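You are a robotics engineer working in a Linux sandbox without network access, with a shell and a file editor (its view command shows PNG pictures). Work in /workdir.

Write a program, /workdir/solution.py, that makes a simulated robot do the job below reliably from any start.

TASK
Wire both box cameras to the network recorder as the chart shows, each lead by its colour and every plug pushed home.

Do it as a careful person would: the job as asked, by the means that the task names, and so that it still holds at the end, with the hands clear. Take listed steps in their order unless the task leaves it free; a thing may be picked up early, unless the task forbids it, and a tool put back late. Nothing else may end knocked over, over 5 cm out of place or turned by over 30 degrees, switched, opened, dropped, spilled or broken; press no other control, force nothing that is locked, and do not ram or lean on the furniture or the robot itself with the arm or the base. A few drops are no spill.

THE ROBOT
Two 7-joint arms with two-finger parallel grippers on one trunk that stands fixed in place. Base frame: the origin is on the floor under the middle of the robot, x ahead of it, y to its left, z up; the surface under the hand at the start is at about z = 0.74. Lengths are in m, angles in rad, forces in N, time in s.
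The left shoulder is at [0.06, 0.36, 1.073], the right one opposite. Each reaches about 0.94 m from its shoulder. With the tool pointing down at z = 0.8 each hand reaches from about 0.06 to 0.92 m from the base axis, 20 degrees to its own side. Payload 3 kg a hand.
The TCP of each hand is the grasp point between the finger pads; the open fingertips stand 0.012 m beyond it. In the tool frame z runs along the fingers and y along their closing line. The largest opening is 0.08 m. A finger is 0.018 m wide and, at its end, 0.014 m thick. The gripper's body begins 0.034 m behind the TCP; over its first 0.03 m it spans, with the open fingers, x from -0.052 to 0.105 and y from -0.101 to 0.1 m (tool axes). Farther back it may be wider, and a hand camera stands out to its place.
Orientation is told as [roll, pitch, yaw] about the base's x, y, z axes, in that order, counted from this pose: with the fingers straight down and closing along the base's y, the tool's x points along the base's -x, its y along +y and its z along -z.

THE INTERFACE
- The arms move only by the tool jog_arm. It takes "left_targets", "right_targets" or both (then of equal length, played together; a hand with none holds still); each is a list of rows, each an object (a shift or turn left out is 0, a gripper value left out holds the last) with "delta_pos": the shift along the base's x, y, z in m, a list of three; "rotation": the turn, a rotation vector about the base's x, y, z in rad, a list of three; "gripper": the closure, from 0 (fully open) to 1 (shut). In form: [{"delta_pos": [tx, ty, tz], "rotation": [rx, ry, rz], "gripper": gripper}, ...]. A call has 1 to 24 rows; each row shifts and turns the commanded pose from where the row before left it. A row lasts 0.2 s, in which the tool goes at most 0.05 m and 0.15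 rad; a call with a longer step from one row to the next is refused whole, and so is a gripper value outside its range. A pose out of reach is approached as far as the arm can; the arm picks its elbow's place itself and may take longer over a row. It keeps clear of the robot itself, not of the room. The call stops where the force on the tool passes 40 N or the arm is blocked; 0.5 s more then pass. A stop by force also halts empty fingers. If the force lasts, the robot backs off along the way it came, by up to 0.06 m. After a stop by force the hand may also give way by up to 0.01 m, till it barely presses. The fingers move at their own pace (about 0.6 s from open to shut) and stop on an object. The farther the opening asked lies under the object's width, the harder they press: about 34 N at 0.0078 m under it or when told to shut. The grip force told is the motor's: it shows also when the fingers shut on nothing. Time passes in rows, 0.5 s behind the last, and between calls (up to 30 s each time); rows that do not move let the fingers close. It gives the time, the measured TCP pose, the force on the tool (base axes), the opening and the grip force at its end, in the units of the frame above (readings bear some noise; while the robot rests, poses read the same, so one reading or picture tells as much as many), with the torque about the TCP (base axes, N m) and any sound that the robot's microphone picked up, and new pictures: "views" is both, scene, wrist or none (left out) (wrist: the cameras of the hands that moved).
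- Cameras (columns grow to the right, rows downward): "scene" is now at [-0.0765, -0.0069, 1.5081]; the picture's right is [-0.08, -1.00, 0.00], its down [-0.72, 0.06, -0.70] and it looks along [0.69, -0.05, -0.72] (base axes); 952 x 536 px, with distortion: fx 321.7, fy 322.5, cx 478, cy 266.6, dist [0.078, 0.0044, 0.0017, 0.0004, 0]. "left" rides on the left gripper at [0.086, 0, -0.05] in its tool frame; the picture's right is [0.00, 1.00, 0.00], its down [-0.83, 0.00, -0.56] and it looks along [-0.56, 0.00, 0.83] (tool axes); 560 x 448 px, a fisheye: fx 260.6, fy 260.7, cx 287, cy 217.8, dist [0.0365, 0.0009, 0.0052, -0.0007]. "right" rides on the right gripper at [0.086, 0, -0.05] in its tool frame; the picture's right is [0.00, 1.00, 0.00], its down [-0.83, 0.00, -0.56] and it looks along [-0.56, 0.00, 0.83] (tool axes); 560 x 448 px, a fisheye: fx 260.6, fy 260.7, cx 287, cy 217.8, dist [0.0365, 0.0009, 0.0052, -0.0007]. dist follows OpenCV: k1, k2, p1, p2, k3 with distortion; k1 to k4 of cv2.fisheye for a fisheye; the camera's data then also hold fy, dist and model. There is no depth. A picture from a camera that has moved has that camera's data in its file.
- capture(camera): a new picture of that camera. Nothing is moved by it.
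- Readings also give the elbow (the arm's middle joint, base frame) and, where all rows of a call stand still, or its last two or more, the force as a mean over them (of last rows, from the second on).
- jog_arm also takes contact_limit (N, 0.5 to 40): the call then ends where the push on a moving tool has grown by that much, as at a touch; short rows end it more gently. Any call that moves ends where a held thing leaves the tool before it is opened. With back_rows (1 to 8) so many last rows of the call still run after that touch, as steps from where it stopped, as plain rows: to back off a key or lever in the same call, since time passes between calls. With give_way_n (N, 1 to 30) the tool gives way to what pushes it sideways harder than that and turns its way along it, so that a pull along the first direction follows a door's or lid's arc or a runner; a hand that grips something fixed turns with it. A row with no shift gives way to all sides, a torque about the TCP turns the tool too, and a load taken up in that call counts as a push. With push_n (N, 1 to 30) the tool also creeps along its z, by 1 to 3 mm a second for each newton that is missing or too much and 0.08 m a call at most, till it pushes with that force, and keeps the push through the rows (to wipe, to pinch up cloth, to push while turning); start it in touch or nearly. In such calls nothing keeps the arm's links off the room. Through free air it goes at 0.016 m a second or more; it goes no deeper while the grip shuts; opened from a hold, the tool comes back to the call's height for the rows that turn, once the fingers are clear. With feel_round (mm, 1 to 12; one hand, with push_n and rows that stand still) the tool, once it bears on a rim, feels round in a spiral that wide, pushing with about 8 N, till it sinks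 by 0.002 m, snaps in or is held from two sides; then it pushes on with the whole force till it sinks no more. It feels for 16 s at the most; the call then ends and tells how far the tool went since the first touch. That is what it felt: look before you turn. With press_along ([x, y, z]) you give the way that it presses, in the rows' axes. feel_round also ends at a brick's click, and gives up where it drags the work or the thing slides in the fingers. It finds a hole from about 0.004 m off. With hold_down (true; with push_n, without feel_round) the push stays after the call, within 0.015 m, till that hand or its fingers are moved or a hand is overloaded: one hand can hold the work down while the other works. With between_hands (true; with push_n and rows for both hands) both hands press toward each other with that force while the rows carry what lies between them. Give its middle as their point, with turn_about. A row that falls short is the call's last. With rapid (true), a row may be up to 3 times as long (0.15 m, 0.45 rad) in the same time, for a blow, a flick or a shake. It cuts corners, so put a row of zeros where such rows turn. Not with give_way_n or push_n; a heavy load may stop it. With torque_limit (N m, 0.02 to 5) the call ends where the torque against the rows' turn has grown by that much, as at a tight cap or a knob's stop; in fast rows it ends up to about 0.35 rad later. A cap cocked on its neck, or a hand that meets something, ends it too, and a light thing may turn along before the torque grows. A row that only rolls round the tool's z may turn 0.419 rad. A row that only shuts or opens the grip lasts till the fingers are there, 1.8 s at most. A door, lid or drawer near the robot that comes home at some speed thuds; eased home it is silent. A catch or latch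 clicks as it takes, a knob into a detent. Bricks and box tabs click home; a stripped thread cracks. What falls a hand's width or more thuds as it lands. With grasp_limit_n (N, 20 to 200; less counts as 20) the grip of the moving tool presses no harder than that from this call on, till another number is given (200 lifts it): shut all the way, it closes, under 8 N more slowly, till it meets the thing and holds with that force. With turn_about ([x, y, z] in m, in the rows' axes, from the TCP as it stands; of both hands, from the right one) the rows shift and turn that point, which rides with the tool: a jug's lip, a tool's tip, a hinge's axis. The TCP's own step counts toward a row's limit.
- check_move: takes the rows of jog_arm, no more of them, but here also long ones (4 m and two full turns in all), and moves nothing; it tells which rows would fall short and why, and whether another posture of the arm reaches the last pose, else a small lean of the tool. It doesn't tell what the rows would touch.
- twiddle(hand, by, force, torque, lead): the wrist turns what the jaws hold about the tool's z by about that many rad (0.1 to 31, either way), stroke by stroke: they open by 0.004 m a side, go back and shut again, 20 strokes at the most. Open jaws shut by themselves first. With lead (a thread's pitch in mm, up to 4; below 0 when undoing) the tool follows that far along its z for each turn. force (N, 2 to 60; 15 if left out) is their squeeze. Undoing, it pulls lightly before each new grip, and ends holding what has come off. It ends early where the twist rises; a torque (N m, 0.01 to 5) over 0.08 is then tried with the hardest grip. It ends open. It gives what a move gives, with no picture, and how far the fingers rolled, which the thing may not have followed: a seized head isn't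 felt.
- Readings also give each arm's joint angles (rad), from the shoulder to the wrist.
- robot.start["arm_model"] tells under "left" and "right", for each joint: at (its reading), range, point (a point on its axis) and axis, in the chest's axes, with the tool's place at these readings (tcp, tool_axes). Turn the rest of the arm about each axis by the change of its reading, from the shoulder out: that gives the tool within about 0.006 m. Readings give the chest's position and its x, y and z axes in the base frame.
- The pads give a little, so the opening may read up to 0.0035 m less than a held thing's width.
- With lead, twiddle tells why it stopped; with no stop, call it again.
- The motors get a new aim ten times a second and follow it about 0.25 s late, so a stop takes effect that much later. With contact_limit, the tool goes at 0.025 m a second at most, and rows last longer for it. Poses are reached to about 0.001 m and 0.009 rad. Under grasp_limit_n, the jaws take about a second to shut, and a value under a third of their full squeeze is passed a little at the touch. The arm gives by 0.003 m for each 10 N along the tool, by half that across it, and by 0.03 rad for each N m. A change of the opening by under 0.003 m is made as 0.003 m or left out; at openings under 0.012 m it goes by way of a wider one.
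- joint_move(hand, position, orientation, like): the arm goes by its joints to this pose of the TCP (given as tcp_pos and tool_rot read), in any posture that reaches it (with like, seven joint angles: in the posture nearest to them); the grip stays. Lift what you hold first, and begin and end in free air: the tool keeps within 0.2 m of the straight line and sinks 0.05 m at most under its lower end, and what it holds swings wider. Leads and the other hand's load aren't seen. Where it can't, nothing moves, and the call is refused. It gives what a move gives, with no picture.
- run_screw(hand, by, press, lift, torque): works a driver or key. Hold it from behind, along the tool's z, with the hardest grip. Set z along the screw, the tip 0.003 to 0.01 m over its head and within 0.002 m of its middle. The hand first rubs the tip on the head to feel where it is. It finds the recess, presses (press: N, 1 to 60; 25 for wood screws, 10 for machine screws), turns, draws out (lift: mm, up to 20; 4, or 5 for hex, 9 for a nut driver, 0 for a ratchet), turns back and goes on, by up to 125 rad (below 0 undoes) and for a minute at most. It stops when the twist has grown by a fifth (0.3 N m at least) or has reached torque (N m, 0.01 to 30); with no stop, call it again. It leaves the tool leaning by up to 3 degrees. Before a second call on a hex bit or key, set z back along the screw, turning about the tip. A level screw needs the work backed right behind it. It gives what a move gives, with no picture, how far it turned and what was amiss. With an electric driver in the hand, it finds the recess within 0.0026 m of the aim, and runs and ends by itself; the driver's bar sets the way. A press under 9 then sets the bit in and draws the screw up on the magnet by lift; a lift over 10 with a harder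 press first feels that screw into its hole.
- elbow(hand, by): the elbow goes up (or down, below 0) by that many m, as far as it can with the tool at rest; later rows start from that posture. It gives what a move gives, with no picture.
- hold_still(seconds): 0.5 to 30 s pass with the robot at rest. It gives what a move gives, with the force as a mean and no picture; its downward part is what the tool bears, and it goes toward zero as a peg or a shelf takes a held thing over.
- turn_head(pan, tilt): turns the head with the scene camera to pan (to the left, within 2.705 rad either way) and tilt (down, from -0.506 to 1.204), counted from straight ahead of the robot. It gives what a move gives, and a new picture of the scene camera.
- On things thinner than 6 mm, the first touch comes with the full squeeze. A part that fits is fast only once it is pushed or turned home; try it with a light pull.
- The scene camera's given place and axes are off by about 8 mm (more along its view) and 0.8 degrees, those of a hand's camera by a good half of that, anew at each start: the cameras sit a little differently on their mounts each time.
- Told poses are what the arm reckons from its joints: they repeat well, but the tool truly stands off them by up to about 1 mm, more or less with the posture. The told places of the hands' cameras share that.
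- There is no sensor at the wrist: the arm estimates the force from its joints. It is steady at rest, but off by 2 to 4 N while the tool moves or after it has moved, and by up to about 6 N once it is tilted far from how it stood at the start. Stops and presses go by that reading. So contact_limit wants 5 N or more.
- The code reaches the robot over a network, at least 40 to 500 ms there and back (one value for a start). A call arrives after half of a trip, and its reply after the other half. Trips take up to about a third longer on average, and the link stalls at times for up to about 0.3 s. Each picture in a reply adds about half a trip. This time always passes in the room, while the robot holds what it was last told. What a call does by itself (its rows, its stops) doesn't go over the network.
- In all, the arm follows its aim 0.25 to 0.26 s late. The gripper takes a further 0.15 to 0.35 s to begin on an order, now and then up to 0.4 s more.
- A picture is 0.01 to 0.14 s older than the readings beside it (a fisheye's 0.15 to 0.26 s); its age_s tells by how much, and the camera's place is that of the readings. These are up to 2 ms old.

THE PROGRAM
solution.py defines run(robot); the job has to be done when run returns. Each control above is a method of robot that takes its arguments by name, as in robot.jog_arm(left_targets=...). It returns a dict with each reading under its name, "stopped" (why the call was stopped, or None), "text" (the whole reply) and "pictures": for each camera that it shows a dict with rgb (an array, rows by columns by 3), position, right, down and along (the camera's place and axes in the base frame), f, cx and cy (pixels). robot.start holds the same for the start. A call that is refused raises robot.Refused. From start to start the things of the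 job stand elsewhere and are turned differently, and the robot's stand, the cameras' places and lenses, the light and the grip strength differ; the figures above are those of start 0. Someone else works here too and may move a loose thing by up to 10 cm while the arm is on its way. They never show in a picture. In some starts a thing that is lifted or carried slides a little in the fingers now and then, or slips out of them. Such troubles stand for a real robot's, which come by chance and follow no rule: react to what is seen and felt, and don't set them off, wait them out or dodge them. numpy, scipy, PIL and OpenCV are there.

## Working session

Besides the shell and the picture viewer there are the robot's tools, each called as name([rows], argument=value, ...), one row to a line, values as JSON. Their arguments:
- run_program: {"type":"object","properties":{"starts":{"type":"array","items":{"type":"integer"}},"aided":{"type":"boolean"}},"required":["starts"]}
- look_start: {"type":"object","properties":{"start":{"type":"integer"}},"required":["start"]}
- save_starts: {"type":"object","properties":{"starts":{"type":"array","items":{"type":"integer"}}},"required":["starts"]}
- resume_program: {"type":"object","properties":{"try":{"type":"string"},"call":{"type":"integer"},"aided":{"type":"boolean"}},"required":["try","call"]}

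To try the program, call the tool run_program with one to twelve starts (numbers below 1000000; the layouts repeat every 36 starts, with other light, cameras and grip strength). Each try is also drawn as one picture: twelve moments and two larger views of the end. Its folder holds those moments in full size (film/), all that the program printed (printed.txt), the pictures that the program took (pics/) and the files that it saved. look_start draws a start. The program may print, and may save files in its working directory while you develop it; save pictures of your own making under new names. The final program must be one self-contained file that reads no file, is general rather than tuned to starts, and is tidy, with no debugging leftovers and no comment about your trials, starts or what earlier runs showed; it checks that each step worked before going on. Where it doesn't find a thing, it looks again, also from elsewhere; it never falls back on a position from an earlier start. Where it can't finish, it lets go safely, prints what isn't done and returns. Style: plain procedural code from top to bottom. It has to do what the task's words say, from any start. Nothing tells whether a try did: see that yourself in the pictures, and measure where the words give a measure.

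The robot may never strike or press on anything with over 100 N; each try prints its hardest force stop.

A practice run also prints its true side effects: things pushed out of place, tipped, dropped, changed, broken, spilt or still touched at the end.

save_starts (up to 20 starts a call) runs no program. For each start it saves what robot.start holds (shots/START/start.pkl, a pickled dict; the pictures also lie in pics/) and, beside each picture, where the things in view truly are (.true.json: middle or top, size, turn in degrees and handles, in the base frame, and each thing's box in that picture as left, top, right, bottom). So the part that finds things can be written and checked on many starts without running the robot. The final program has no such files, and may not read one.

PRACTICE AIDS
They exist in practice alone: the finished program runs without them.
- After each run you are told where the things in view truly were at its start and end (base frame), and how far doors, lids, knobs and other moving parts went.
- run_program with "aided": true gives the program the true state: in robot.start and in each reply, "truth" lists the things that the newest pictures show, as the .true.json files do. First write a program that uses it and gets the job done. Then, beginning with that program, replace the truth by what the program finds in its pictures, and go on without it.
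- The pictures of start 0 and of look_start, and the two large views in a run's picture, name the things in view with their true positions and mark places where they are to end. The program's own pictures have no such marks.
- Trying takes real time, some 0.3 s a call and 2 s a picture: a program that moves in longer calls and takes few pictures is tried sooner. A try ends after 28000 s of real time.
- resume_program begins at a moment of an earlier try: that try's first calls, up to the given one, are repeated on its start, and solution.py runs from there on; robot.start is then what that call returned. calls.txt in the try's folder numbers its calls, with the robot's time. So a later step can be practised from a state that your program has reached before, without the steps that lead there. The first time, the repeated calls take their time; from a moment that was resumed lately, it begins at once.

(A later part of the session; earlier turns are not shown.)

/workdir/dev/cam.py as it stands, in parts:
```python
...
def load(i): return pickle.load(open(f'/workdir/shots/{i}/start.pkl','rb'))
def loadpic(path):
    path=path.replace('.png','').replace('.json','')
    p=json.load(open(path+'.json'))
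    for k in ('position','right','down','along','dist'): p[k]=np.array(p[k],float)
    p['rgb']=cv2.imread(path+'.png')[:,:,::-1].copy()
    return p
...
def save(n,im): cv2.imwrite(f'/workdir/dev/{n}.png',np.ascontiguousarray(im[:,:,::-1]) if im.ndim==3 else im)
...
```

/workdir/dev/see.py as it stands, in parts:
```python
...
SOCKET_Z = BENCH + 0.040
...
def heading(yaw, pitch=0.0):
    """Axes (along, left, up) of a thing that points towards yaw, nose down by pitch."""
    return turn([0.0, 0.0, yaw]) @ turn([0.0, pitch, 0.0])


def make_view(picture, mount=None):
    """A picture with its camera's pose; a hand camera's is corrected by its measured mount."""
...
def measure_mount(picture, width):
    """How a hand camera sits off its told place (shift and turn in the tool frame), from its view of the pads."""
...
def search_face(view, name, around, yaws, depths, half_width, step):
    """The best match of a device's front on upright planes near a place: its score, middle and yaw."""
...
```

View /workdir/dev/m0.png

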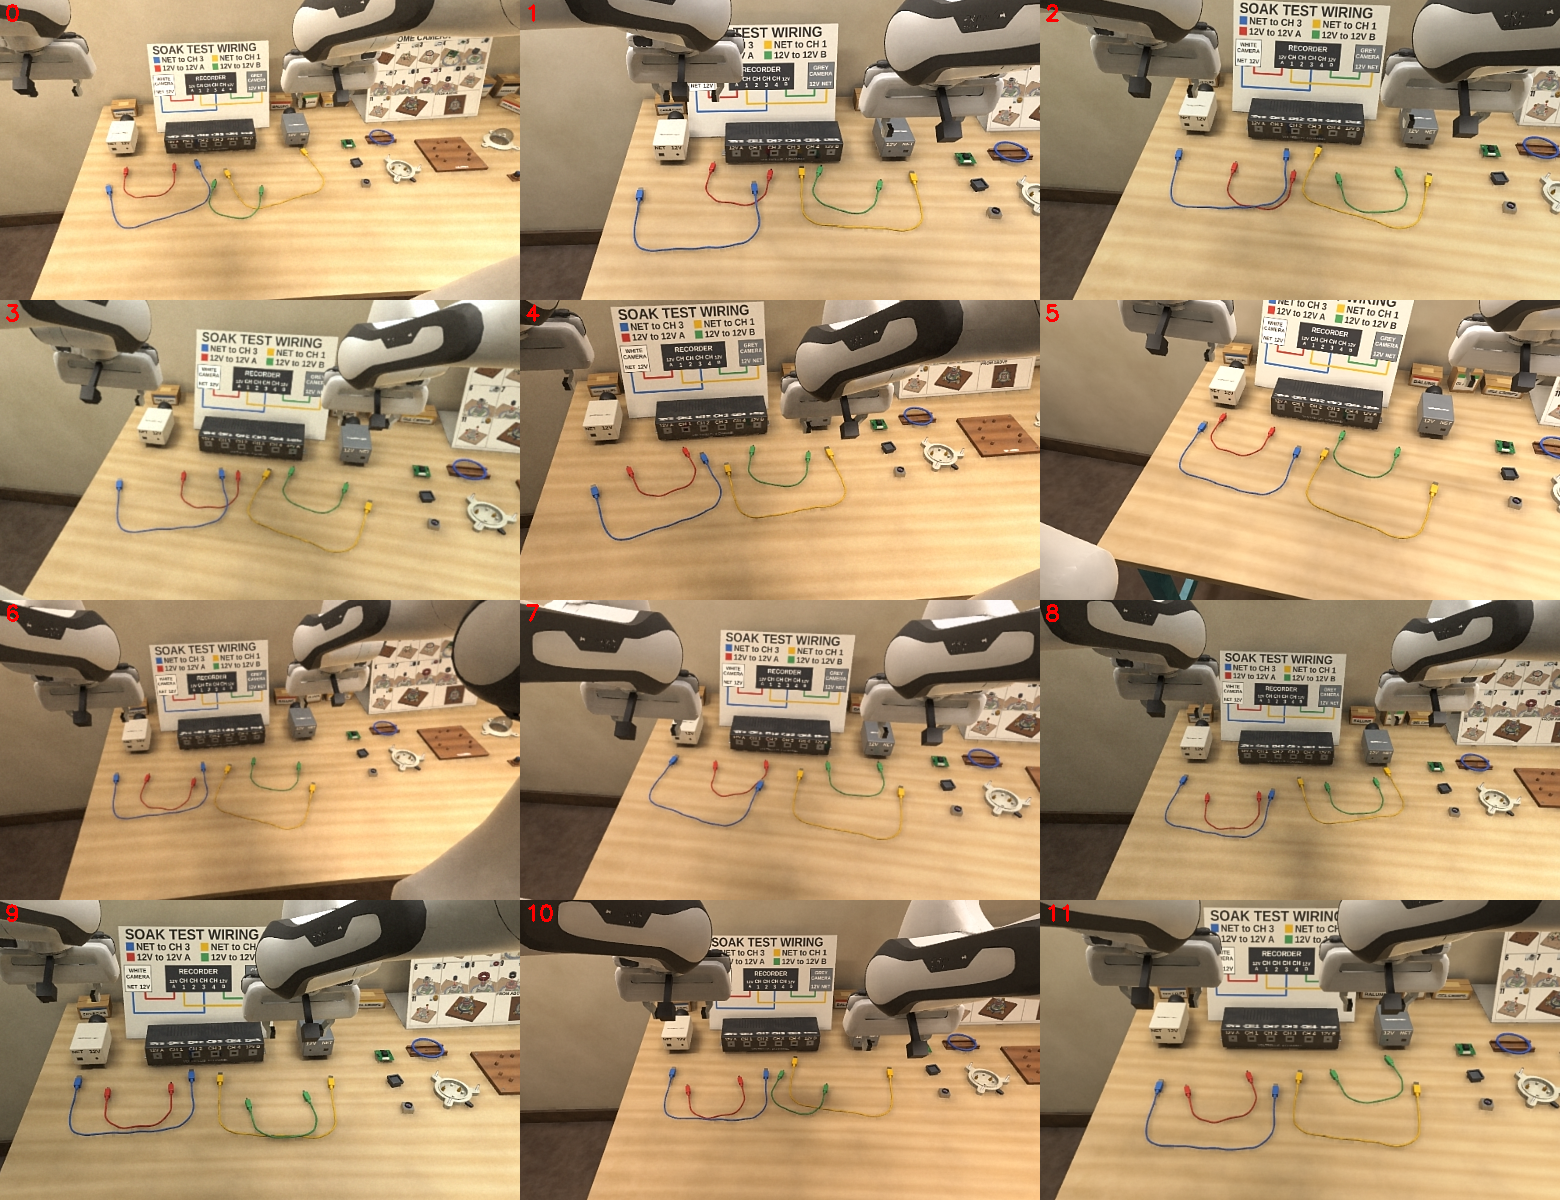

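```bash
cd /workdir/dev; cat > motion.py <<'EOF'


SIDE = {"left": 1, "right": -1}
DOWN = np.diag([-1.0, 1.0, -1.0])
TILT = 0.2


def tool_axes(yaw, tilt):
    """The tool's axes with the fingers down, leaning towards yaw by tilt."""
    return heading(yaw, -tilt) @ DOWN


def told_pose(rig, hand):
    now = rig["now"]
    return np.array(now[hand + "_tcp_pos"], float), Rotation.from_euler("xyz", now[hand + "_tool_rot"]).as_matrix() @ DOWN


def move(rig, goals, step=0.04, opening=None, look=False, **options):
    """Takes each hand straight to its place and axes. Tells whether no stop came in the way."""
    ways = {hand: (place - rig["aim"][hand][0], Rotation.from_matrix(axes @ rig["aim"][hand][1].T).as_rotvec())
            for hand, (place, axes) in goals.items()}
    count = max(int(max(np.linalg.norm(shift) / step, np.linalg.norm(spin) / 0.12)) + 1 for shift, spin in ways.values())
    grip = {} if opening is None else {"gripper": 1 - opening / 0.08}
    rows = {hand: [{"delta_pos": list(shift / count), "rotation": list(spin / count), **grip}] * count
            + [{"delta_pos": [0.0, 0.0, 0.0]}] * (3 if look else 0) for hand, (shift, spin) in ways.items()}
    total = count + (3 if look else 0)
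    for first in range(0, total, 24):
        views = {"views": "wrist"} if look and first + 24 >= total else {}
        reply = rig["robot"].jog_arm(**{hand + "_targets": rows[hand][first:first + 24] for hand in goals}, **views, **options)
        rig["now"].update(reply)
        if reply.get("heard"):
            rig["heard"].append(reply["heard"])
        if reply["stopped"]:
            break
    arrived = not reply["stopped"]
    for hand, goal in goals.items():
        there = not reply["stopped"] and np.linalg.norm(told_pose(rig, hand)[0] - goal[0]) < 0.005
        rig["aim"][hand] = goal if there else told_pose(rig, hand)
        arrived = arrived and there
    return arrived
EOF
cat > collect.py <<'EOF'


def run(robot):
    rig = {"robot": robot, "now": dict(robot.start), "heard": []}
    rig["aim"] = {h: told_pose(rig, h) for h in SIDE}
    truth = robot.start["truth"]
    move(rig, {h: (np.array([0.45, 0.22 * s, 0.88]), tool_axes(0, -0.4)) for h, s in SIDE.items()}, opening=0.08, look=True)
    mounts = {}
    for h in SIDE:
        mounts[h], share = measure_mount(rig["now"]["pictures"][h], rig["now"][h + "_width"])
        print(h, np.round(mounts[h] * 1000, 1), share)
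    v = make_view(robot.start["pictures"]["scene"])
    sc, mid, yaw = search_face(v, 'recorder', np.array([0.75, 0, SOCKET_Z]), [0], np.arange(-0.1, 0.11, 0.01), 0.3, 0.003)
    ry = 0.011 + np.round((mid[1] - 0.011) / 0.05) * 0.05
    print('row', mid, ry)
    move(rig, {h: (np.array([0.67, ry + 0.18 * s, 0.94]), tool_axes(0, -0.25)) for h, s in SIDE.items()}, look=True)
    print([(t['name'], t['centre'], t['yaw'] + 90) for t in truth if 'plug' in t['name']])
    move(rig, {h: (np.array([0.72, ry + 0.3 * s, 0.85]), tool_axes(0, 0.2)) for h, s in SIDE.items()}, look=True)
    h = 'left' if ry > 0 else 'right'
    o = 'right' if ry > 0 else 'left'
    move(rig, {o: (np.array([0.55, ry + 0.4 * SIDE[o], 0.98]), tool_axes(0, 0))})
    move(rig, {h: (np.array([0.72, ry, 0.85]), tool_axes(0, 0.2))}, look=True)
    if len([t for t in truth if 'plug' in t['name'] and abs(t['centre'][0] - 0.627) < 0.002 and abs(t['centre'][1] - 0.33) < 0.002]):
        for tilt in (0.2, 0.0):
            move(rig, {h: (np.array([0.68, ry - 0.01, 0.85]), tool_axes(0, tilt))}, opening=0.004)
            move(rig, {h: (np.array([0.68, ry - 0.01, 0.758]), tool_axes(0, tilt))})
            move(rig, {h: (np.array([0.775, ry - 0.01, 0.758]), tool_axes(0, tilt))}, step=0.004, contact_limit=7)
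            print('touch', tilt, told_pose(rig, h)[0], rig['now']['stopped'])
            move(rig, {h: (np.array([0.68, ry - 0.01, 0.758]), tool_axes(0, tilt))})
        move(rig, {h: (np.array([0.68, ry - 0.01, 0.85]), tool_axes(0, tilt))})
    for h in (h, o):
        other = 'left' if h == 'right' else 'right'
        move(rig, {other: (np.array([0.55, ry + 0.4 * SIDE[other], 0.98]), tool_axes(0, 0))})
        for t in truth:
            if 'plug' in t['name'] and (t['centre'][1] - ry > 0.05 if h == 'left' else t['centre'][1] - ry <= 0.05):
                yaw = np.radians(t['yaw'] + 90)
                yaw = (yaw + np.pi / 2) % np.pi - np.pi / 2
                move(rig, {h: (np.r_[t['centre'][:2], 0.835] - 0.005 * heading(yaw)[:, 0], tool_axes(yaw, 0.2))}, opening=0.028, look=True)
                print(h, t['name'], t['centre'], round(np.degrees(yaw)), told_pose(rig, h)[0])
EOF
cat see.py motion.py collect.py > ../solution.py
python3 - <<'EOF'
from cam import *
P=np.array([[*load(i)['left_tcp_pos'],*load(i)['right_tcp_pos']] for i in range(36)])
print(P.min(0),P.max(0))
P=np.array([[*load(i)['left_tool_rot'],*load(i)['right_tool_rot']] for i in range(36)])
print(P.min(0),P.max(0))
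EOF
```

```text
[ 0.4554  0.1102  1.0048  0.4368 -0.3259  1.0038] [ 0.6769  0.3672  1.1096  0.6665 -0.1051  1.1132]
[-0.002 -0.002 -0.002 -0.002 -0.002 -0.004] [0.    0.002 0.002 0.    0.002 0.004]
```

run_program(starts=[0,17,33,35,12,7,18,3], aided=true)

```text
start 0: the program ran to its end; ended at 61 s after 24 calls; force stops 0; side effects: none; picture: runs/007_start0/film.png
truly, at the start (base frame, m): blue network lead middle [0.552, 0.155, 0.742]; blue network plug middle [0.627, 0.33, 0.746], turned -71.0 degrees; blue network plug middle [0.718, 0.06, 0.746], turned -71.0 degrees; red power lead middle [0.624, 0.21, 0.743]; red power plug middle [0.702, 0.291, 0.746], turned -88.0 degrees; red power plug middle [0.709, 0.136, 0.746], turned -87.0 degrees; yellow network lead middle [0.588, -0.212, 0.742]; yellow network plug middle [0.751, -0.31, 0.746], turned -72.0 degrees; yellow network plug middle [0.667, -0.037, 0.746], turned -74.0 degrees; green power lead middle [0.525, -0.047, 0.744]; green power plug middle [0.585, -0.14, 0.747], turned -103.0 degrees; green power plug middle [0.623, 0.007, 0.746], turned -104.0 degrees; sensor block middle [0.588, -0.469, 0.75], turned -98.0 degrees; sensor cradle middle [0.678, -0.469, 0.749], turned -80.0 degrees; camera board middle [0.778, -0.474, 0.756], turned -90.0 degrees
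truly, at the end (base frame, m): blue network lead middle [0.552, 0.155, 0.742]; blue network plug middle [0.627, 0.33, 0.746], turned -71.0 degrees; blue network plug middle [0.718, 0.06, 0.746], turned -71.0 degrees; red power lead middle [0.624, 0.21, 0.743]; red power plug middle [0.702, 0.291, 0.746], turned -88.0 degrees; red power plug middle [0.709, 0.136, 0.746], turned -87.0 degrees; yellow network lead middle [0.588, -0.212, 0.742]; yellow network plug middle [0.751, -0.31, 0.746], turned -72.0 degrees; yellow network plug middle [0.667, -0.037, 0.746], turned -74.0 degrees; green power lead middle [0.525, -0.047, 0.744]; green power plug middle [0.585, -0.14, 0.747], turned -103.0 degrees; green power plug middle [0.623, 0.007, 0.746], turned -104.0 degrees; wiring chart middle [0.998, -0.001, 0.873], turned -90.0 degrees
left [ 1.7 -2.4 -0.5  5.5 -2.7  0.4] 1.0
right [  0.6  -0.2  -0.7 -19.5   2.7  13.2] 0.234375
row [0.79   0.0195 0.78  ] 0.011
[('blue network plug', [0.627, 0.33, 0.746], 19.0), ('blue network plug', [0.718, 0.06, 0.746], 19.0), ('red power plug', [0.702, 0.291, 0.746], 2.0), ('red power plug', [0.709, 0.136, 0.746], 3.0), ('yellow network plug', [0.751, -0.31, 0.746], 18.0), ('yellow network plug', [0.667, -0.037, 0.746], 16.0), ('green power plug', [0.585, -0.14, 0.747], -13.0), ('green power plug', [0.623, 0.007, 0.746], -14.0)]
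touch 0.2 [0.7567 0.0015 0.7578] stopped in row 21 (left hand): the force on the tool changed by as much as was asked; the commanded pose now lies on the row's line, as far along as the tool got
touch 0.0 [7.255e-01 5.000e-04 7.581e-01] stopped in row 13 (left hand): the force on the tool changed by as much as was asked; the commanded pose now lies on the row's line, as far along as the tool got
left blue network plug [0.627, 0.33, 0.746] 19 [0.6219 0.3287 0.8346]
left red power plug [0.702, 0.291, 0.746] 2 [0.6969 0.2912 0.8345]
left red power plug [0.709, 0.136, 0.746] 3 [0.704  0.136  0.8345]
right blue network plug [0.718, 0.06, 0.746] 19 [0.7139 0.0579 0.8345]
right yellow network plug [0.751, -0.31, 0.746] 18 [ 0.7465 -0.312   0.8344]
right yellow network plug [0.667, -0.037, 0.746] 16 [ 0.6623 -0.0392  0.8338]
right green power plug [0.585, -0.14, 0.747] -13 [ 0.5807 -0.1399  0.8347]
right green power plug [0.623, 0.007, 0.746] -14 [0.6189 0.0075 0.8339]

start 17: the program ran to its end; ended at 39 s after 15 calls; force stops 0; side effects: none; picture: runs/007_start17/film.png
truly, at the start (base frame, m): blue network lead middle [0.574, 0.226, 0.742]; blue network plug middle [0.699, 0.37, 0.746], turned -89.0 degrees; blue network plug middle [0.703, 0.085, 0.746], turned -89.0 degrees; red power lead middle [0.648, 0.086, 0.744]; red power plug middle [0.731, 0.162, 0.746], turned -91.0 degrees; red power plug middle [0.728, 0.007, 0.746], turned -91.0 degrees; yellow network lead middle [0.613, -0.192, 0.742]; yellow network plug middle [0.749, -0.326, 0.746], turned -86.0 degrees; yellow network plug middle [0.731, -0.042, 0.746], turned -86.0 degrees; green power lead middle [0.613, -0.154, 0.743]; green power plug middle [0.681, -0.243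, 0.746], turned -99.0 degrees; green power plug middle [0.705, -0.09, 0.746], turned -99.0 degrees; sensor block middle [0.588, -0.469, 0.75], turned -98.0 degrees; sensor cradle middle [0.678, -0.469, 0.749], turned -80.0 degrees
truly, at the end (base frame, m): blue network lead middle [0.574, 0.226, 0.742]; blue network plug middle [0.699, 0.37, 0.746], turned -89.0 degrees; blue network plug middle [0.703, 0.085, 0.746], turned -89.0 degrees; red power lead middle [0.648, 0.086, 0.744]; red power plug middle [0.731, 0.162, 0.746], turned -91.0 degrees; red power plug middle [0.728, 0.007, 0.746], turned -91.0 degrees; yellow network lead middle [0.613, -0.192, 0.742]; yellow network plug middle [0.749, -0.326, 0.746], turned -86.0 degrees; yellow network plug middle [0.731, -0.042, 0.746], turned -86.0 degrees; green power lead middle [0.613, -0.154, 0.743]; green power plug middle [0.681, -0.243, 0.746], turned -99.0 degrees; green power plug middle [0.705, -0.09, 0.746], turned -99.0 degrees; wiring chart middle [0.992, 0.002, 0.873], turned -91.0 degrees; sensor cradle middle [0.678, -0.469, 0.749], turned -80.0 degrees; balun carton middle [1.043, -0.274, 0.762], turned -93.0 degrees; camera board middle [0.778, -0.474, 0.756], turned -90.0 degrees
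left [ 5.1  0.5 -4.6  6.3 -8.8 -2.2] 1.0
right [-1.2  0.8  4.7  5.1 -5.5  0.5] 1.0
row [ 0.78   -0.0015  0.78  ] 0.011
[('blue network plug', [0.699, 0.37, 0.746], 1.0), ('blue network plug', [0.703, 0.085, 0.746], 1.0), ('red power plug', [0.731, 0.162, 0.746], -1.0), ('red power plug', [0.728, 0.007, 0.746], -1.0), ('yellow network plug', [0.749, -0.326, 0.746], 4.0), ('yellow network plug', [0.731, -0.042, 0.746], 4.0), ('green power plug', [0.681, -0.243, 0.746], -9.0), ('green power plug', [0.705, -0.09, 0.746], -9.0)]
left blue network plug [0.699, 0.37, 0.746] 1 [0.6944 0.3702 0.8352]
left blue network plug [0.703, 0.085, 0.746] 1 [0.698  0.085  0.8358]
left red power plug [0.731, 0.162, 0.746] -1 [0.7266 0.1627 0.8354]
right red power plug [0.728, 0.007, 0.746] -1 [0.7228 0.0071 0.8346]
right yellow network plug [0.749, -0.326, 0.746] 4 [ 0.7442 -0.3264  0.8351]
right yellow network plug [0.731, -0.042, 0.746] 4 [ 0.7254 -0.0423  0.8348]
right green power plug [0.681, -0.243, 0.746] -9 [ 0.6756 -0.2419  0.8349]
right green power plug [0.705, -0.09, 0.746] -9 [ 0.6996 -0.0886  0.8353]

start 33: the program ran to its end; ended at 40 s after 15 calls; force stops 0; side effects: none; picture: runs/007_start33/film.png
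truly, at the start (base frame, m): blue network lead middle [0.594, 0.206, 0.742]; blue network plug middle [0.723, 0.346, 0.746], turned -91.0 degrees; blue network plug middle [0.718, 0.061, 0.746], turned -91.0 degrees; red power lead middle [0.687, 0.224, 0.743]; red power plug middle [0.798, 0.233, 0.746], turned -129.0 degrees; red power plug middle [0.701, 0.112, 0.746], turned -129.0 degrees; yellow network lead middle [0.559, -0.204, 0.742]; yellow network plug middle [0.687, -0.346, 0.746], turned -90.0 degrees; yellow network plug middle [0.685, -0.061, 0.746], turned -90.0 degrees; green power lead middle [0.566, -0.179, 0.743]; green power plug middle [0.671, -0.218, 0.746], turned -66.0 degrees; green power plug middle [0.609, -0.076, 0.746], turned -66.0 degrees; sensor block middle [0.588, -0.469, 0.75], turned -98.0 degrees; sensor cradle middle [0.678, -0.469, 0.749], turned -80.0 degrees; camera board middle [0.778, -0.474, 0.756], turned -90.0 degrees
truly, at the end (base frame, m): blue network lead middle [0.594, 0.206, 0.742]; blue network plug middle [0.723, 0.346, 0.746], turned -91.0 degrees; blue network plug middle [0.718, 0.061, 0.746], turned -91.0 degrees; red power lead middle [0.687, 0.224, 0.743]; red power plug middle [0.798, 0.233, 0.746], turned -129.0 degrees; red power plug middle [0.701, 0.112, 0.746], turned -129.0 degrees; yellow network lead middle [0.559, -0.204, 0.742]; yellow network plug middle [0.687, -0.346, 0.746], turned -90.0 degrees; yellow network plug middle [0.685, -0.061, 0.746], turned -90.0 degrees; green power lead middle [0.566, -0.179, 0.743]; green power plug middle [0.671, -0.218, 0.746], turned -66.0 degrees; green power plug middle [0.609, -0.076, 0.746], turned -66.0 degrees; wiring chart middle [0.987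, 0.025, 0.873], turned -90.0 degrees; sensor block middle [0.588, -0.469, 0.75], turned -98.0 degrees; sensor cradle middle [0.678, -0.469, 0.749], turned -80.0 degrees; camera board middle [0.778, -0.474, 0.756], turned -90.0 degrees
left [ 6.6 -1.7 -1.8 -1.3  2.8 -1.3] 1.0
right [ 4.  -0.9 -4.5  1.  -1.9  3.3] 1.0
row [0.77   0.0285 0.78  ] 0.011
[('blue network plug', [0.723, 0.346, 0.746], -1.0), ('blue network plug', [0.718, 0.061, 0.746], -1.0), ('red power plug', [0.798, 0.233, 0.746], -39.0), ('red power plug', [0.701, 0.112, 0.746], -39.0), ('yellow network plug', [0.687, -0.346, 0.746], 0.0), ('yellow network plug', [0.685, -0.061, 0.746], 0.0), ('green power plug', [0.671, -0.218, 0.746], 24.0), ('green power plug', [0.609, -0.076, 0.746], 24.0)]
left blue network plug [0.723, 0.346, 0.746] -1 [0.7185 0.346  0.835 ]
left red power plug [0.798, 0.233, 0.746] -39 [0.7947 0.2362 0.835 ]
left red power plug [0.701, 0.112, 0.746] -39 [0.6979 0.1153 0.8344]
right blue network plug [0.718, 0.061, 0.746] -1 [0.713  0.0611 0.8341]
right yellow network plug [0.687, -0.346, 0.746] 0 [ 0.682  -0.3465  0.8353]
right yellow network plug [0.685, -0.061, 0.746] 0 [ 0.6799 -0.0612  0.8347]
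right green power plug [0.671, -0.218, 0.746] 24 [ 0.6664 -0.2205  0.8344]
right green power plug [0.609, -0.076, 0.746] 24 [ 0.604  -0.0782  0.8351]

start 35: the program ran to its end; ended at 43 s after 15 calls; force stops 0; side effects: none; picture: runs/007_start35/film.png
truly, at the start (base frame, m): blue network lead middle [0.535, 0.204, 0.742]; blue network plug middle [0.642, 0.362, 0.746], turned -82.0 degrees; blue network plug middle [0.68, 0.08, 0.746], turned -82.0 degrees; red power lead middle [0.673, 0.134, 0.743]; red power plug middle [0.769, 0.191, 0.746], turned -103.0 degrees; red power plug middle [0.734, 0.04, 0.746], turned -103.0 degrees; yellow network lead middle [0.547, -0.218, 0.742]; yellow network plug middle [0.718, -0.302, 0.746], turned -68.0 degrees; yellow network plug middle [0.61, -0.038, 0.746], turned -68.0 degrees; green power lead middle [0.674, -0.107, 0.743]; green power plug middle [0.768, -0.167, 0.746], turned -78.0 degrees; green power plug middle [0.737, -0.015, 0.746], turned -78.0 degrees; sensor block middle [0.588, -0.469, 0.75], turned -98.0 degrees; sensor cradle middle [0.678, -0.469, 0.749], turned -80.0 degrees; camera board middle [0.778, -0.474, 0.756], turned -90.0 degrees
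truly, at the end (base frame, m): blue network lead middle [0.535, 0.204, 0.742]; blue network plug middle [0.642, 0.362, 0.746], turned -82.0 degrees; blue network plug middle [0.68, 0.08, 0.746], turned -82.0 degrees; red power lead middle [0.673, 0.134, 0.743]; red power plug middle [0.769, 0.191, 0.746], turned -103.0 degrees; red power plug middle [0.734, 0.04, 0.746], turned -103.0 degrees; yellow network lead middle [0.547, -0.218, 0.742]; yellow network plug middle [0.718, -0.302, 0.746], turned -68.0 degrees; yellow network plug middle [0.61, -0.038, 0.746], turned -68.0 degrees; green power lead middle [0.674, -0.107, 0.743]; green power plug middle [0.768, -0.167, 0.746], turned -78.0 degrees; green power plug middle [0.737, -0.015, 0.746], turned -78.0 degrees; wiring chart middle [0.995, 0.011, 0.873], turned -90.0 degrees; balun carton middle [1.043, -0.274, 0.762], turned -93.0 degrees
left [ 3.4  0.4 -7.3 -1.8 -4.1 -1.4] 0.984375
right [-0.5 -3.8  3.6 -1.2  1.2  6.1] 1.0
row [0.77   0.0045 0.78  ] 0.011
[('blue network plug', [0.642, 0.362, 0.746], 8.0), ('blue network plug', [0.68, 0.08, 0.746], 8.0), ('red power plug', [0.769, 0.191, 0.746], -13.0), ('red power plug', [0.734, 0.04, 0.746], -13.0), ('yellow network plug', [0.718, -0.302, 0.746], 22.0), ('yellow network plug', [0.61, -0.038, 0.746], 22.0), ('green power plug', [0.768, -0.167, 0.746], 12.0), ('green power plug', [0.737, -0.015, 0.746], 12.0)]
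left blue network plug [0.642, 0.362, 0.746] 8 [0.637  0.3612 0.8352]
left blue network plug [0.68, 0.08, 0.746] 8 [0.6758 0.0791 0.8347]
left red power plug [0.769, 0.191, 0.746] -13 [0.7652 0.1921 0.8354]
right red power plug [0.734, 0.04, 0.746] -13 [0.7297 0.0409 0.8348]
right yellow network plug [0.718, -0.302, 0.746] 22 [ 0.7136 -0.3041  0.8345]
right yellow network plug [0.61, -0.038, 0.746] 22 [ 0.6053 -0.0401  0.8346]
right green power plug [0.768, -0.167, 0.746] 12 [ 0.7633 -0.1688  0.8349]
right green power plug [0.737, -0.015, 0.746] 12 [ 0.7323 -0.0162  0.8338]

start 12: the program ran to its end; ended at 39 s after 15 calls; force stops 0; side effects: none; picture: runs/007_start12/film.png
truly, at the start (base frame, m): blue network lead middle [0.511, 0.267, 0.742]; blue network plug middle [0.586, 0.43, 0.746], turned -70.0 degrees; blue network plug middle [0.682, 0.162, 0.746], turned -70.0 degrees; red power lead middle [0.585, 0.317, 0.743]; red power plug middle [0.686, 0.365, 0.746], turned -108.0 degrees; red power plug middle [0.637, 0.218, 0.746], turned -108.0 degrees; yellow network lead middle [0.521, -0.016, 0.743]; yellow network plug middle [0.605, -0.188, 0.746], turned -109.0 degrees; yellow network plug middle [0.7, 0.08, 0.746], turned -110.0 degrees; green power lead middle [0.536, 0.007, 0.743]; green power plug middle [0.644, -0.022, 0.746], turned -61.0 degrees; green power plug middle [0.57, 0.114, 0.746], turned -61.0 degrees; sensor block middle [0.588, -0.369, 0.75], turned -98.0 degrees; sensor cradle middle [0.678, -0.369, 0.749], turned -80.0 degrees; camera board middle [0.778, -0.374, 0.756], turned -90.0 degrees; dome base middle [0.64, -0.498, 0.756], turned -65.0 degrees
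truly, at the end (base frame, m): blue network lead middle [0.511, 0.267, 0.742]; blue network plug middle [0.586, 0.43, 0.746], turned -70.0 degrees; blue network plug middle [0.682, 0.162, 0.746], turned -70.0 degrees; red power lead middle [0.585, 0.317, 0.743]; red power plug middle [0.686, 0.365, 0.746], turned -108.0 degrees; red power plug middle [0.637, 0.218, 0.746], turned -108.0 degrees; yellow network lead middle [0.521, -0.016, 0.743]; yellow network plug middle [0.605, -0.188, 0.746], turned -109.0 degrees; yellow network plug middle [0.7, 0.08, 0.746], turned -110.0 degrees; green power lead middle [0.536, 0.007, 0.743]; green power plug middle [0.644, -0.022, 0.746], turned -61.0 degrees; green power plug middle [0.57, 0.114, 0.746], turned -61.0 degrees; wiring chart middle [0.995, 0.111, 0.873], turned -90.0 degrees
left [ 3.8  2.8 -5.7  1.8 -9.  -5.8] 1.0
right [ 5.7  2.9  0.5  5.3 -1.5 -0.8] 1.0
row [0.78   0.1155 0.78  ] 0.111
[('blue network plug', [0.586, 0.43, 0.746], 20.0), ('blue network plug', [0.682, 0.162, 0.746], 20.0), ('red power plug', [0.686, 0.365, 0.746], -18.0), ('red power plug', [0.637, 0.218, 0.746], -18.0), ('yellow network plug', [0.605, -0.188, 0.746], -19.0), ('yellow network plug', [0.7, 0.08, 0.746], -20.0), ('green power plug', [0.644, -0.022, 0.746], 29.0), ('green power plug', [0.57, 0.114, 0.746], 29.0)]
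left blue network plug [0.586, 0.43, 0.746] 20 [0.5814 0.4283 0.8349]
left blue network plug [0.682, 0.162, 0.746] 20 [0.6774 0.1606 0.8346]
left red power plug [0.686, 0.365, 0.746] -18 [0.681  0.367  0.8349]
left red power plug [0.637, 0.218, 0.746] -18 [0.6323 0.2198 0.835 ]
right yellow network plug [0.605, -0.188, 0.746] -19 [ 0.5996 -0.1867  0.8353]
right yellow network plug [0.7, 0.08, 0.746] -20 [0.695  0.0816 0.8355]
right green power plug [0.644, -0.022, 0.746] 29 [ 0.6397 -0.0246  0.8353]
right green power plug [0.57, 0.114, 0.746] 29 [0.5651 0.1108 0.8354]

start 7: the program ran to its end; ended at 39 s after 15 calls; force stops 0; side effects: none; picture: runs/007_start7/film.png
truly, at the start (base frame, m): blue network lead middle [0.55, 0.232, 0.742]; blue network plug middle [0.713, 0.333, 0.746], turned -107.0 degrees; blue network plug middle [0.631, 0.06, 0.746], turned -107.0 degrees; red power lead middle [0.629, 0.129, 0.743]; red power plug middle [0.701, 0.201, 0.746], turned -83.0 degrees; red power plug middle [0.719, 0.047, 0.746], turned -83.0 degrees; yellow network lead middle [0.539, -0.177, 0.742]; yellow network plug middle [0.642, -0.338, 0.746], turned -99.0 degrees; yellow network plug middle [0.687, -0.056, 0.746], turned -99.0 degrees; green power lead middle [0.655, -0.223, 0.743]; green power plug middle [0.741, -0.295, 0.746], turned -86.0 degrees; green power plug middle [0.73, -0.14, 0.746], turned -86.0 degrees; sensor block middle [0.588, -0.469, 0.75], turned -98.0 degrees; sensor cradle middle [0.678, -0.469, 0.749], turned -80.0 degrees
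truly, at the end (base frame, m): blue network lead middle [0.55, 0.232, 0.742]; blue network plug middle [0.713, 0.333, 0.746], turned -107.0 degrees; blue network plug middle [0.631, 0.06, 0.746], turned -107.0 degrees; red power lead middle [0.629, 0.129, 0.743]; red power plug middle [0.701, 0.201, 0.746], turned -83.0 degrees; red power plug middle [0.719, 0.047, 0.746], turned -83.0 degrees; yellow network lead middle [0.539, -0.177, 0.742]; yellow network plug middle [0.642, -0.338, 0.746], turned -99.0 degrees; yellow network plug middle [0.687, -0.056, 0.746], turned -99.0 degrees; green power lead middle [0.655, -0.223, 0.743]; green power plug middle [0.741, -0.295, 0.746], turned -86.0 degrees; green power plug middle [0.73, -0.14, 0.746], turned -86.0 degrees; wiring chart middle [0.995, 0.011, 0.873], turned -90.0 degrees; sensor cradle middle [0.678, -0.469, 0.749], turned -80.0 degrees; camera board middle [0.778, -0.474, 0.756], turned -90.0 degrees; balun carton middle [1.043, -0.274, 0.762], turned -93.0 degrees
left [-0.4  3.2  0.6 12.8  1.9 -7.2] 0.15625
right [ 4.1 -1.1  0.  -0.  -0.1  0. ] 0.078125
row [0.77   0.0105 0.78  ] 0.011
[('blue network plug', [0.713, 0.333, 0.746], -17.0), ('blue network plug', [0.631, 0.06, 0.746], -17.0), ('red power plug', [0.701, 0.201, 0.746], 7.0), ('red power plug', [0.719, 0.047, 0.746], 7.0), ('yellow network plug', [0.642, -0.338, 0.746], -9.0), ('yellow network plug', [0.687, -0.056, 0.746], -9.0), ('green power plug', [0.741, -0.295, 0.746], 4.0), ('green power plug', [0.73, -0.14, 0.746], 4.0)]
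left blue network plug [0.713, 0.333, 0.746] -17 [0.7088 0.3344 0.8345]
left red power plug [0.701, 0.201, 0.746] 7 [0.6964 0.2002 0.8347]
right blue network plug [0.631, 0.06, 0.746] -17 [0.6269 0.061  0.834 ]
right red power plug [0.719, 0.047, 0.746] 7 [0.7154 0.0449 0.8343]
right yellow network plug [0.642, -0.338, 0.746] -9 [ 0.6381 -0.339   0.8342]
right yellow network plug [0.687, -0.056, 0.746] -9 [ 0.6827 -0.0571  0.8345]
right green power plug [0.741, -0.295, 0.746] 4 [ 0.7363 -0.297   0.8343]
right green power plug [0.73, -0.14, 0.746] 4 [ 0.7257 -0.142   0.8342]

start 18: the program ran to its end; ended at 40 s after 15 calls; force stops 0; side effects: none; picture: runs/007_start18/film.png
truly, at the start (base frame, m): blue network lead middle [0.558, 0.085, 0.742]; blue network plug middle [0.694, 0.219, 0.746], turned -94.0 degrees; blue network plug middle [0.675, -0.065, 0.746], turned -94.0 degrees; red power lead middle [0.632, 0.153, 0.743]; red power plug middle [0.744, 0.174, 0.746], turned -124.0 degrees; red power plug middle [0.657, 0.045, 0.746], turned -124.0 degrees; yellow network lead middle [0.555, -0.249, 0.742]; yellow network plug middle [0.656, -0.412, 0.746], turned -100.0 degrees; yellow network plug middle [0.706, -0.131, 0.746], turned -100.0 degrees; green power lead middle [0.562, -0.216, 0.743]; green power plug middle [0.596, -0.323, 0.746], turned -118.0 degrees; green power plug middle [0.669, -0.186, 0.746], turned -119.0 degrees; sensor block middle [0.588, -0.569, 0.75], turned -98.0 degrees; wiring chart middle [0.988, -0.055, 0.873], turned -90.0 degrees
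truly, at the end (base frame, m): blue network lead middle [0.558, 0.085, 0.742]; blue network plug middle [0.694, 0.219, 0.746], turned -94.0 degrees; blue network plug middle [0.675, -0.065, 0.746], turned -94.0 degrees; red power lead middle [0.632, 0.153, 0.743]; red power plug middle [0.744, 0.174, 0.746], turned -124.0 degrees; red power plug middle [0.657, 0.045, 0.746], turned -124.0 degrees; yellow network lead middle [0.555, -0.249, 0.742]; yellow network plug middle [0.656, -0.412, 0.746], turned -100.0 degrees; yellow network plug middle [0.706, -0.131, 0.746], turned -100.0 degrees; green power lead middle [0.562, -0.216, 0.743]; green power plug middle [0.596, -0.323, 0.746], turned -118.0 degrees; green power plug middle [0.669, -0.186, 0.746], turned -119.0 degrees; sensor block middle [0.588, -0.569, 0.75], turned -98.0 degrees; sensor cradle middle [0.678, -0.569, 0.749], turned -80.0 degrees; dome base middle [0.64, -0.698, 0.756], turned -65.0 degrees; camera board middle [0.778, -0.574, 0.756], turned -90.0 degrees
left [ 2.2 -3.  -0.7  2.3 -4.6 -0.2] 1.0
right [ 3.7  3.4 -3.9  4.  -2.2  3.4] 1.0
row [ 0.77   -0.0765  0.78  ] -0.08900000000000001
[('blue network plug', [0.694, 0.219, 0.746], -4.0), ('blue network plug', [0.675, -0.065, 0.746], -4.0), ('red power plug', [0.744, 0.174, 0.746], -34.0), ('red power plug', [0.657, 0.045, 0.746], -34.0), ('yellow network plug', [0.656, -0.412, 0.746], -10.0), ('yellow network plug', [0.706, -0.131, 0.746], -10.0), ('green power plug', [0.596, -0.323, 0.746], -28.0), ('green power plug', [0.669, -0.186, 0.746], -29.0)]
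right blue network plug [0.675, -0.065, 0.746] -4 [ 0.6699 -0.0648  0.8357]
right yellow network plug [0.656, -0.412, 0.746] -10 [ 0.6502 -0.4121  0.8358]
right yellow network plug [0.706, -0.131, 0.746] -10 [ 0.6997 -0.1308  0.8353]
right green power plug [0.596, -0.323, 0.746] -28 [ 0.5911 -0.3213  0.8353]
right green power plug [0.669, -0.186, 0.746] -29 [ 0.6632 -0.1843  0.8354]
left blue network plug [0.694, 0.219, 0.746] -4 [0.6891 0.2195 0.8351]
left red power plug [0.744, 0.174, 0.746] -34 [0.7402 0.1767 0.8352]
left red power plug [0.657, 0.045, 0.746] -34 [0.6536 0.0481 0.8349]

start 3: the program ran to its end; ended at 40 s after 15 calls; force stops 0; side effects: none; picture: runs/007_start3/film.png
truly, at the start (base frame, m): blue network lead middle [0.529, 0.28, 0.743]; blue network plug middle [0.609, 0.455, 0.746], turned -72.0 degrees; blue network plug middle [0.691, 0.182, 0.746], turned -74.0 degrees; red power lead middle [0.598, 0.199, 0.743]; red power plug middle [0.666, 0.287, 0.746], turned -82.0 degrees; red power plug middle [0.689, 0.134, 0.746], turned -82.0 degrees; yellow network lead middle [0.544, -0.046, 0.742]; yellow network plug middle [0.624, -0.219, 0.746], turned -107.0 degrees; yellow network plug middle [0.707, 0.054, 0.746], turned -107.0 degrees; green power lead middle [0.63, -0.068, 0.743]; green power plug middle [0.686, -0.164, 0.746], turned -106.0 degrees; green power plug middle [0.729, -0.015, 0.746], turned -106.0 degrees; sensor cradle middle [0.678, -0.369, 0.749], turned -80.0 degrees; sensor block middle [0.588, -0.369, 0.75], turned -98.0 degrees; camera board middle [0.778, -0.374, 0.756], turned -90.0 degrees; dome base middle [0.64, -0.498, 0.756], turned -65.0 degrees
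truly, at the end (base frame, m): blue network lead middle [0.529, 0.28, 0.743]; blue network plug middle [0.609, 0.455, 0.746], turned -72.0 degrees; blue network plug middle [0.691, 0.182, 0.746], turned -74.0 degrees; red power lead middle [0.598, 0.199, 0.743]; red power plug middle [0.666, 0.287, 0.746], turned -82.0 degrees; red power plug middle [0.689, 0.134, 0.746], turned -82.0 degrees; yellow network lead middle [0.544, -0.046, 0.742]; yellow network plug middle [0.624, -0.219, 0.746], turned -107.0 degrees; yellow network plug middle [0.707, 0.054, 0.746], turned -107.0 degrees; green power lead middle [0.63, -0.068, 0.743]; green power plug middle [0.686, -0.164, 0.746], turned -106.0 degrees; green power plug middle [0.729, -0.015, 0.746], turned -106.0 degrees; wiring chart middle [0.982, 0.1, 0.873], turned -90.0 degrees; balun carton middle [1.043, -0.174, 0.762], turned -93.0 degrees; sensor cradle middle [0.678, -0.369, 0.749], turned -80.0 degrees; camera board middle [0.778, -0.374, 0.756], turned -90.0 degrees
left [ -1.2  -4.8   5.1  -4.4 -10.9  -4.8] 1.0
right [-4.6  1.6  1.3  0.1 -9.3  3.6] 1.0
row [0.79   0.1005 0.78  ] 0.111
[('blue network plug', [0.609, 0.455, 0.746], 18.0), ('blue network plug', [0.691, 0.182, 0.746], 16.0), ('red power plug', [0.666, 0.287, 0.746], 8.0), ('red power plug', [0.689, 0.134, 0.746], 8.0), ('yellow network plug', [0.624, -0.219, 0.746], -17.0), ('yellow network plug', [0.707, 0.054, 0.746], -17.0), ('green power plug', [0.686, -0.164, 0.746], -16.0), ('green power plug', [0.729, -0.015, 0.746], -16.0)]
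left blue network plug [0.609, 0.455, 0.746] 18 [0.6042 0.4527 0.8355]
left blue network plug [0.691, 0.182, 0.746] 16 [0.686  0.1799 0.8353]
left red power plug [0.666, 0.287, 0.746] 8 [0.6605 0.2854 0.8352]
right red power plug [0.689, 0.134, 0.746] 8 [0.6841 0.1331 0.8354]
right yellow network plug [0.624, -0.219, 0.746] -17 [ 0.6193 -0.2178  0.8353]
right yellow network plug [0.707, 0.054, 0.746] -17 [0.7023 0.0552 0.835 ]
right green power plug [0.686, -0.164, 0.746] -16 [ 0.6814 -0.1631  0.835 ]
right green power plug [0.729, -0.015, 0.746] -16 [ 0.7242 -0.0131  0.8348]
```

```bash
cd /workdir/dev; ls ../runs/007_start7/pics | tr '\n' ' '; python3 - <<'EOF'
from cam import *
ims=[loadpic(f'../runs/007_start{s}/pics/001_{h}.png')['rgb'] for s,h in ((7,'left'),(7,'right'),(0,'right'),(0,'left'))]
save('a',np.vstack([np.hstack(ims[:2]),np.hstack(ims[2:])]))
EOF
```

```text
000_left.json 000_left.png 000_right.json 000_right.png 000_scene.json 000_scene.png 001_left.json 001_left.png 001_right.json 001_right.png 002_left.json 002_left.png 002_right.json 002_right.png 004_left.json 004_left.png 004_right.json 004_right.png 006_left.json 006_left.png 009_left.json 009_left.png 010_left.json 010_left.png 013_right.json 013_right.png 015_right.json 015_right.png 016_right.json 016_right.png 018_right.json 018_right.png 019_right.json 019_right.png 021_right.json 021_right.png 
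```

View /workdir/dev/a.png

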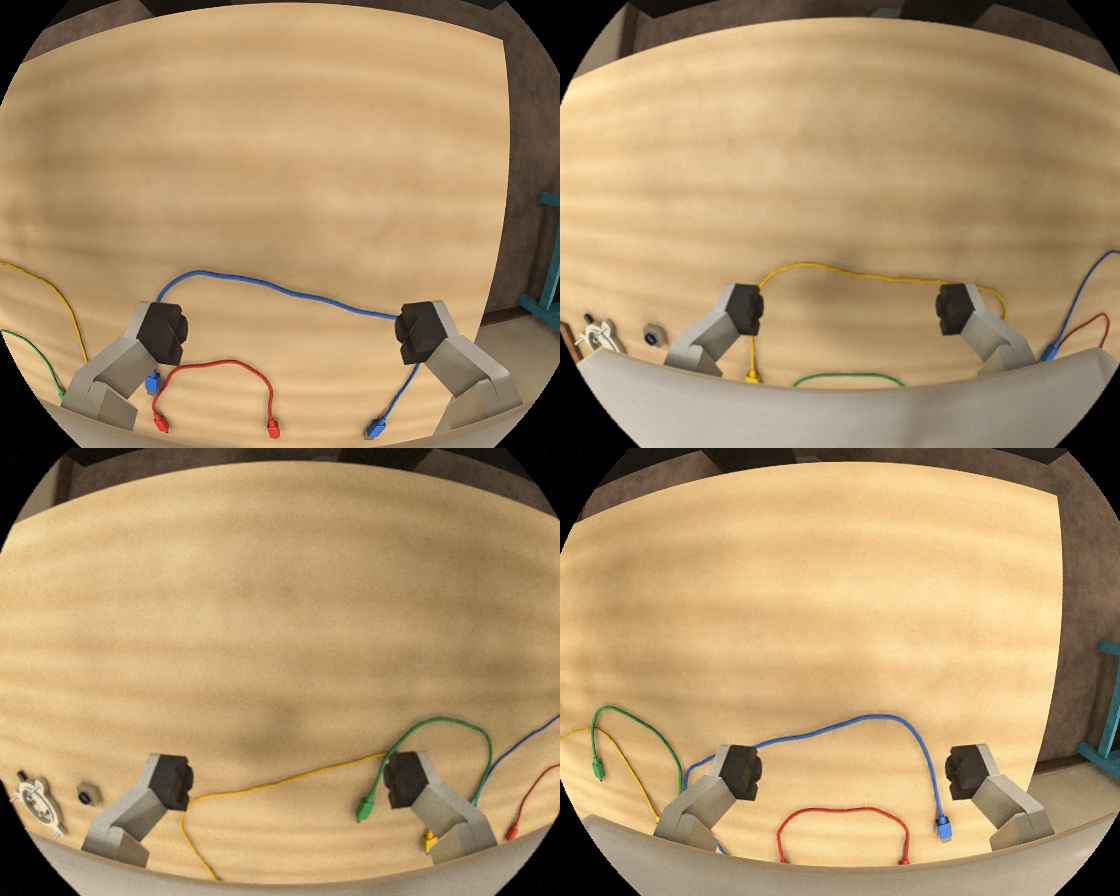

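```bash
cd /workdir/dev; python3 - <<'EOF'
from cam import *
np.set_printoptions(precision=4,suppress=True,linewidth=200)
for i in range(0,36,2):
    d=load(i);o=[]
    for h in ('left','right'):
        p=d['pictures'][h];R=Rot.from_euler('xyz',d[h+'_tool_rot']).as_matrix()@np.diag([-1,1,-1])
        o+=[(np.array(p['position'])-d[h+'_tcp_pos'])@R,np.array(p['along'])@R,round(p['f']),round(p['cx']),round(p['cy'])]
    print(i,*o)
print({k:v for k,v in p.items() if k!='rgb'})
print(d['text'][:3000])
EOF
```

```text
0 [ 0.0863  0.0004 -0.0497] [-0.5622 -0.0004  0.8269] 261 287 218 [ 0.0862 -0.0009 -0.0502] [-0.5632 -0.0006  0.8263] 261 287 218
2 [ 0.0865  0.     -0.05  ] [-0.5618  0.0012  0.8273] 261 287 218 [ 0.0854 -0.0009 -0.05  ] [-0.5614  0.0003  0.8276] 261 287 218
4 [ 0.0856  0.0002 -0.0497] [-0.5629  0.0009  0.8265] 261 287 218 [ 0.0876  0.0001 -0.0501] [-0.5646  0.0009  0.8254] 261 287 218
6 [ 0.0862 -0.     -0.0499] [-0.5624 -0.0017  0.8268] 261 287 218 [ 0.0851  0.0004 -0.0501] [-0.5616 -0.0008  0.8274] 261 287 218
8 [ 0.086   0.0004 -0.0498] [-0.5628 -0.0011  0.8266] 261 287 218 [ 0.0872 -0.0005 -0.0503] [-0.5622  0.      0.8269] 261 287 218
10 [ 0.0862 -0.0004 -0.0499] [-0.5621 -0.0007  0.8271] 261 287 218 [ 0.0856  0.0009 -0.0502] [-0.5623  0.0001  0.827 ] 261 287 218
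12 [ 0.0861  0.     -0.0496] [-0.5632  0.001   0.8264] 261 287 218 [ 0.0857  0.001  -0.0504] [-0.563   0.0008  0.8264] 261 287 218
14 [ 0.0866 -0.0002 -0.0496] [-0.5635  0.0006  0.8261] 261 287 218 [ 0.0852  0.0001 -0.0503] [-0.5636  0.0012  0.826 ] 261 287 218
16 [ 0.0858  0.0002 -0.05  ] [-0.562   0.0008  0.8272] 261 287 218 [ 0.0873 -0.0001 -0.0506] [-0.5625  0.0005  0.8268] 261 287 218
18 [ 0.0861  0.0004 -0.0498] [-0.5643 -0.0007  0.8256] 261 287 218 [ 0.0869 -0.0009 -0.0501] [-0.5648  0.0004  0.8252] 261 287 218
20 [ 0.0865  0.0002 -0.0498] [-0.5625 -0.0003  0.8268] 261 287 218 [ 0.0861 -0.0012 -0.0501] [-0.5628 -0.0002  0.8266] 261 287 218
22 [ 0.0864 -0.0002 -0.05  ] [-0.5632 -0.      0.8263] 261 287 218 [ 0.0852 -0.0001 -0.0502] [-0.563  -0.001   0.8264] 261 287 218
24 [ 0.0858  0.     -0.0496] [-0.5623  0.001   0.8269] 261 287 218 [ 0.0873  0.0001 -0.0504] [-0.5625  0.0006  0.8268] 261 287 218
26 [ 0.086   0.0001 -0.0502] [-0.5615 -0.0008  0.8275] 261 287 218 [ 0.0872 -0.0002 -0.05  ] [-0.5616 -0.001   0.8274] 261 287 218
28 [ 0.086   0.0002 -0.05  ] [-0.5627  0.0016  0.8267] 261 287 218 [ 0.0871 -0.0001 -0.0499] [-0.5627  0.0014  0.8267] 261 287 218
30 [ 0.0864 -0.0003 -0.0498] [-0.5635 -0.0011  0.8261] 261 287 218 [ 0.0857 -0.0006 -0.05  ] [-0.5637 -0.0021  0.8259] 261 287 218
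32 [ 0.0866  0.0002 -0.0499] [-0.5611 -0.0013  0.8277] 261 287 218 [ 0.0858 -0.0008 -0.05  ] [-0.5622 -0.0003  0.8269] 261 287 218
34 [ 0.0864  0.0001 -0.0496] [-0.5617 -0.0002  0.8273] 261 287 218 [ 0.0858 -0.0011 -0.0502] [-0.5613 -0.0013  0.8276] 261 287 218
{'position': array([ 0.351 , -0.2855,  1.0636]), 'right': array([-0.0025,  1.    , -0.0025]), 'down': array([0.8276, 0.0034, 0.5613]), 'along': array([ 0.5613, -0.0007, -0.8276]), 'f': 260.6, 'cx': 287.0, 'cy': 217.8, 'fy': 260.7, 'dist': array([ 0.0365,  0.0009,  0.0052, -0.0007]), 'model': 'fisheye', 'age_s': 0.213}
time: 0.0
left_tcp_pos: [0.5242, 0.1318, 1.0821]
left_tool_rot: [0.0, 0.0, 0.0]
left_contact_force: [0.0, 0.0, 0.0]
left_moment: [0.0, 0.0, 0.0]
left_width: 0.08
left_grasp_force: 0.2
left_joint angles: [0.365, -0.098, 0.089, 2.154, 0.01, 1.086, 0.45]
left_elbow: [0.1049, 0.3351, 1.3959]
right_tcp_pos: [0.4368, -0.2842, 1.0134]
right_tool_rot: [-0.002, 0.0, 0.004]
right_contact_force: [0.0, 0.0, 0.0]
right_moment: [0.0, 0.0, 0.0]
right_width: 0.08
right_grasp_force: 0.0
right_joint angles: [0.096, -0.428, 0.103, 2.669, 0.052, 0.901, 0.155]
right_elbow: [0.003, -0.3569, 1.3951]
chest position: [0.0001, 0.0001, 1.073]
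chest axes: [[1.0, 0.0004, 0.0], [-0.0004, 1.0, 0.0], [0.0, 0.0, 1.0]]
head pan, tilt: [-0.077, 0.773]
```

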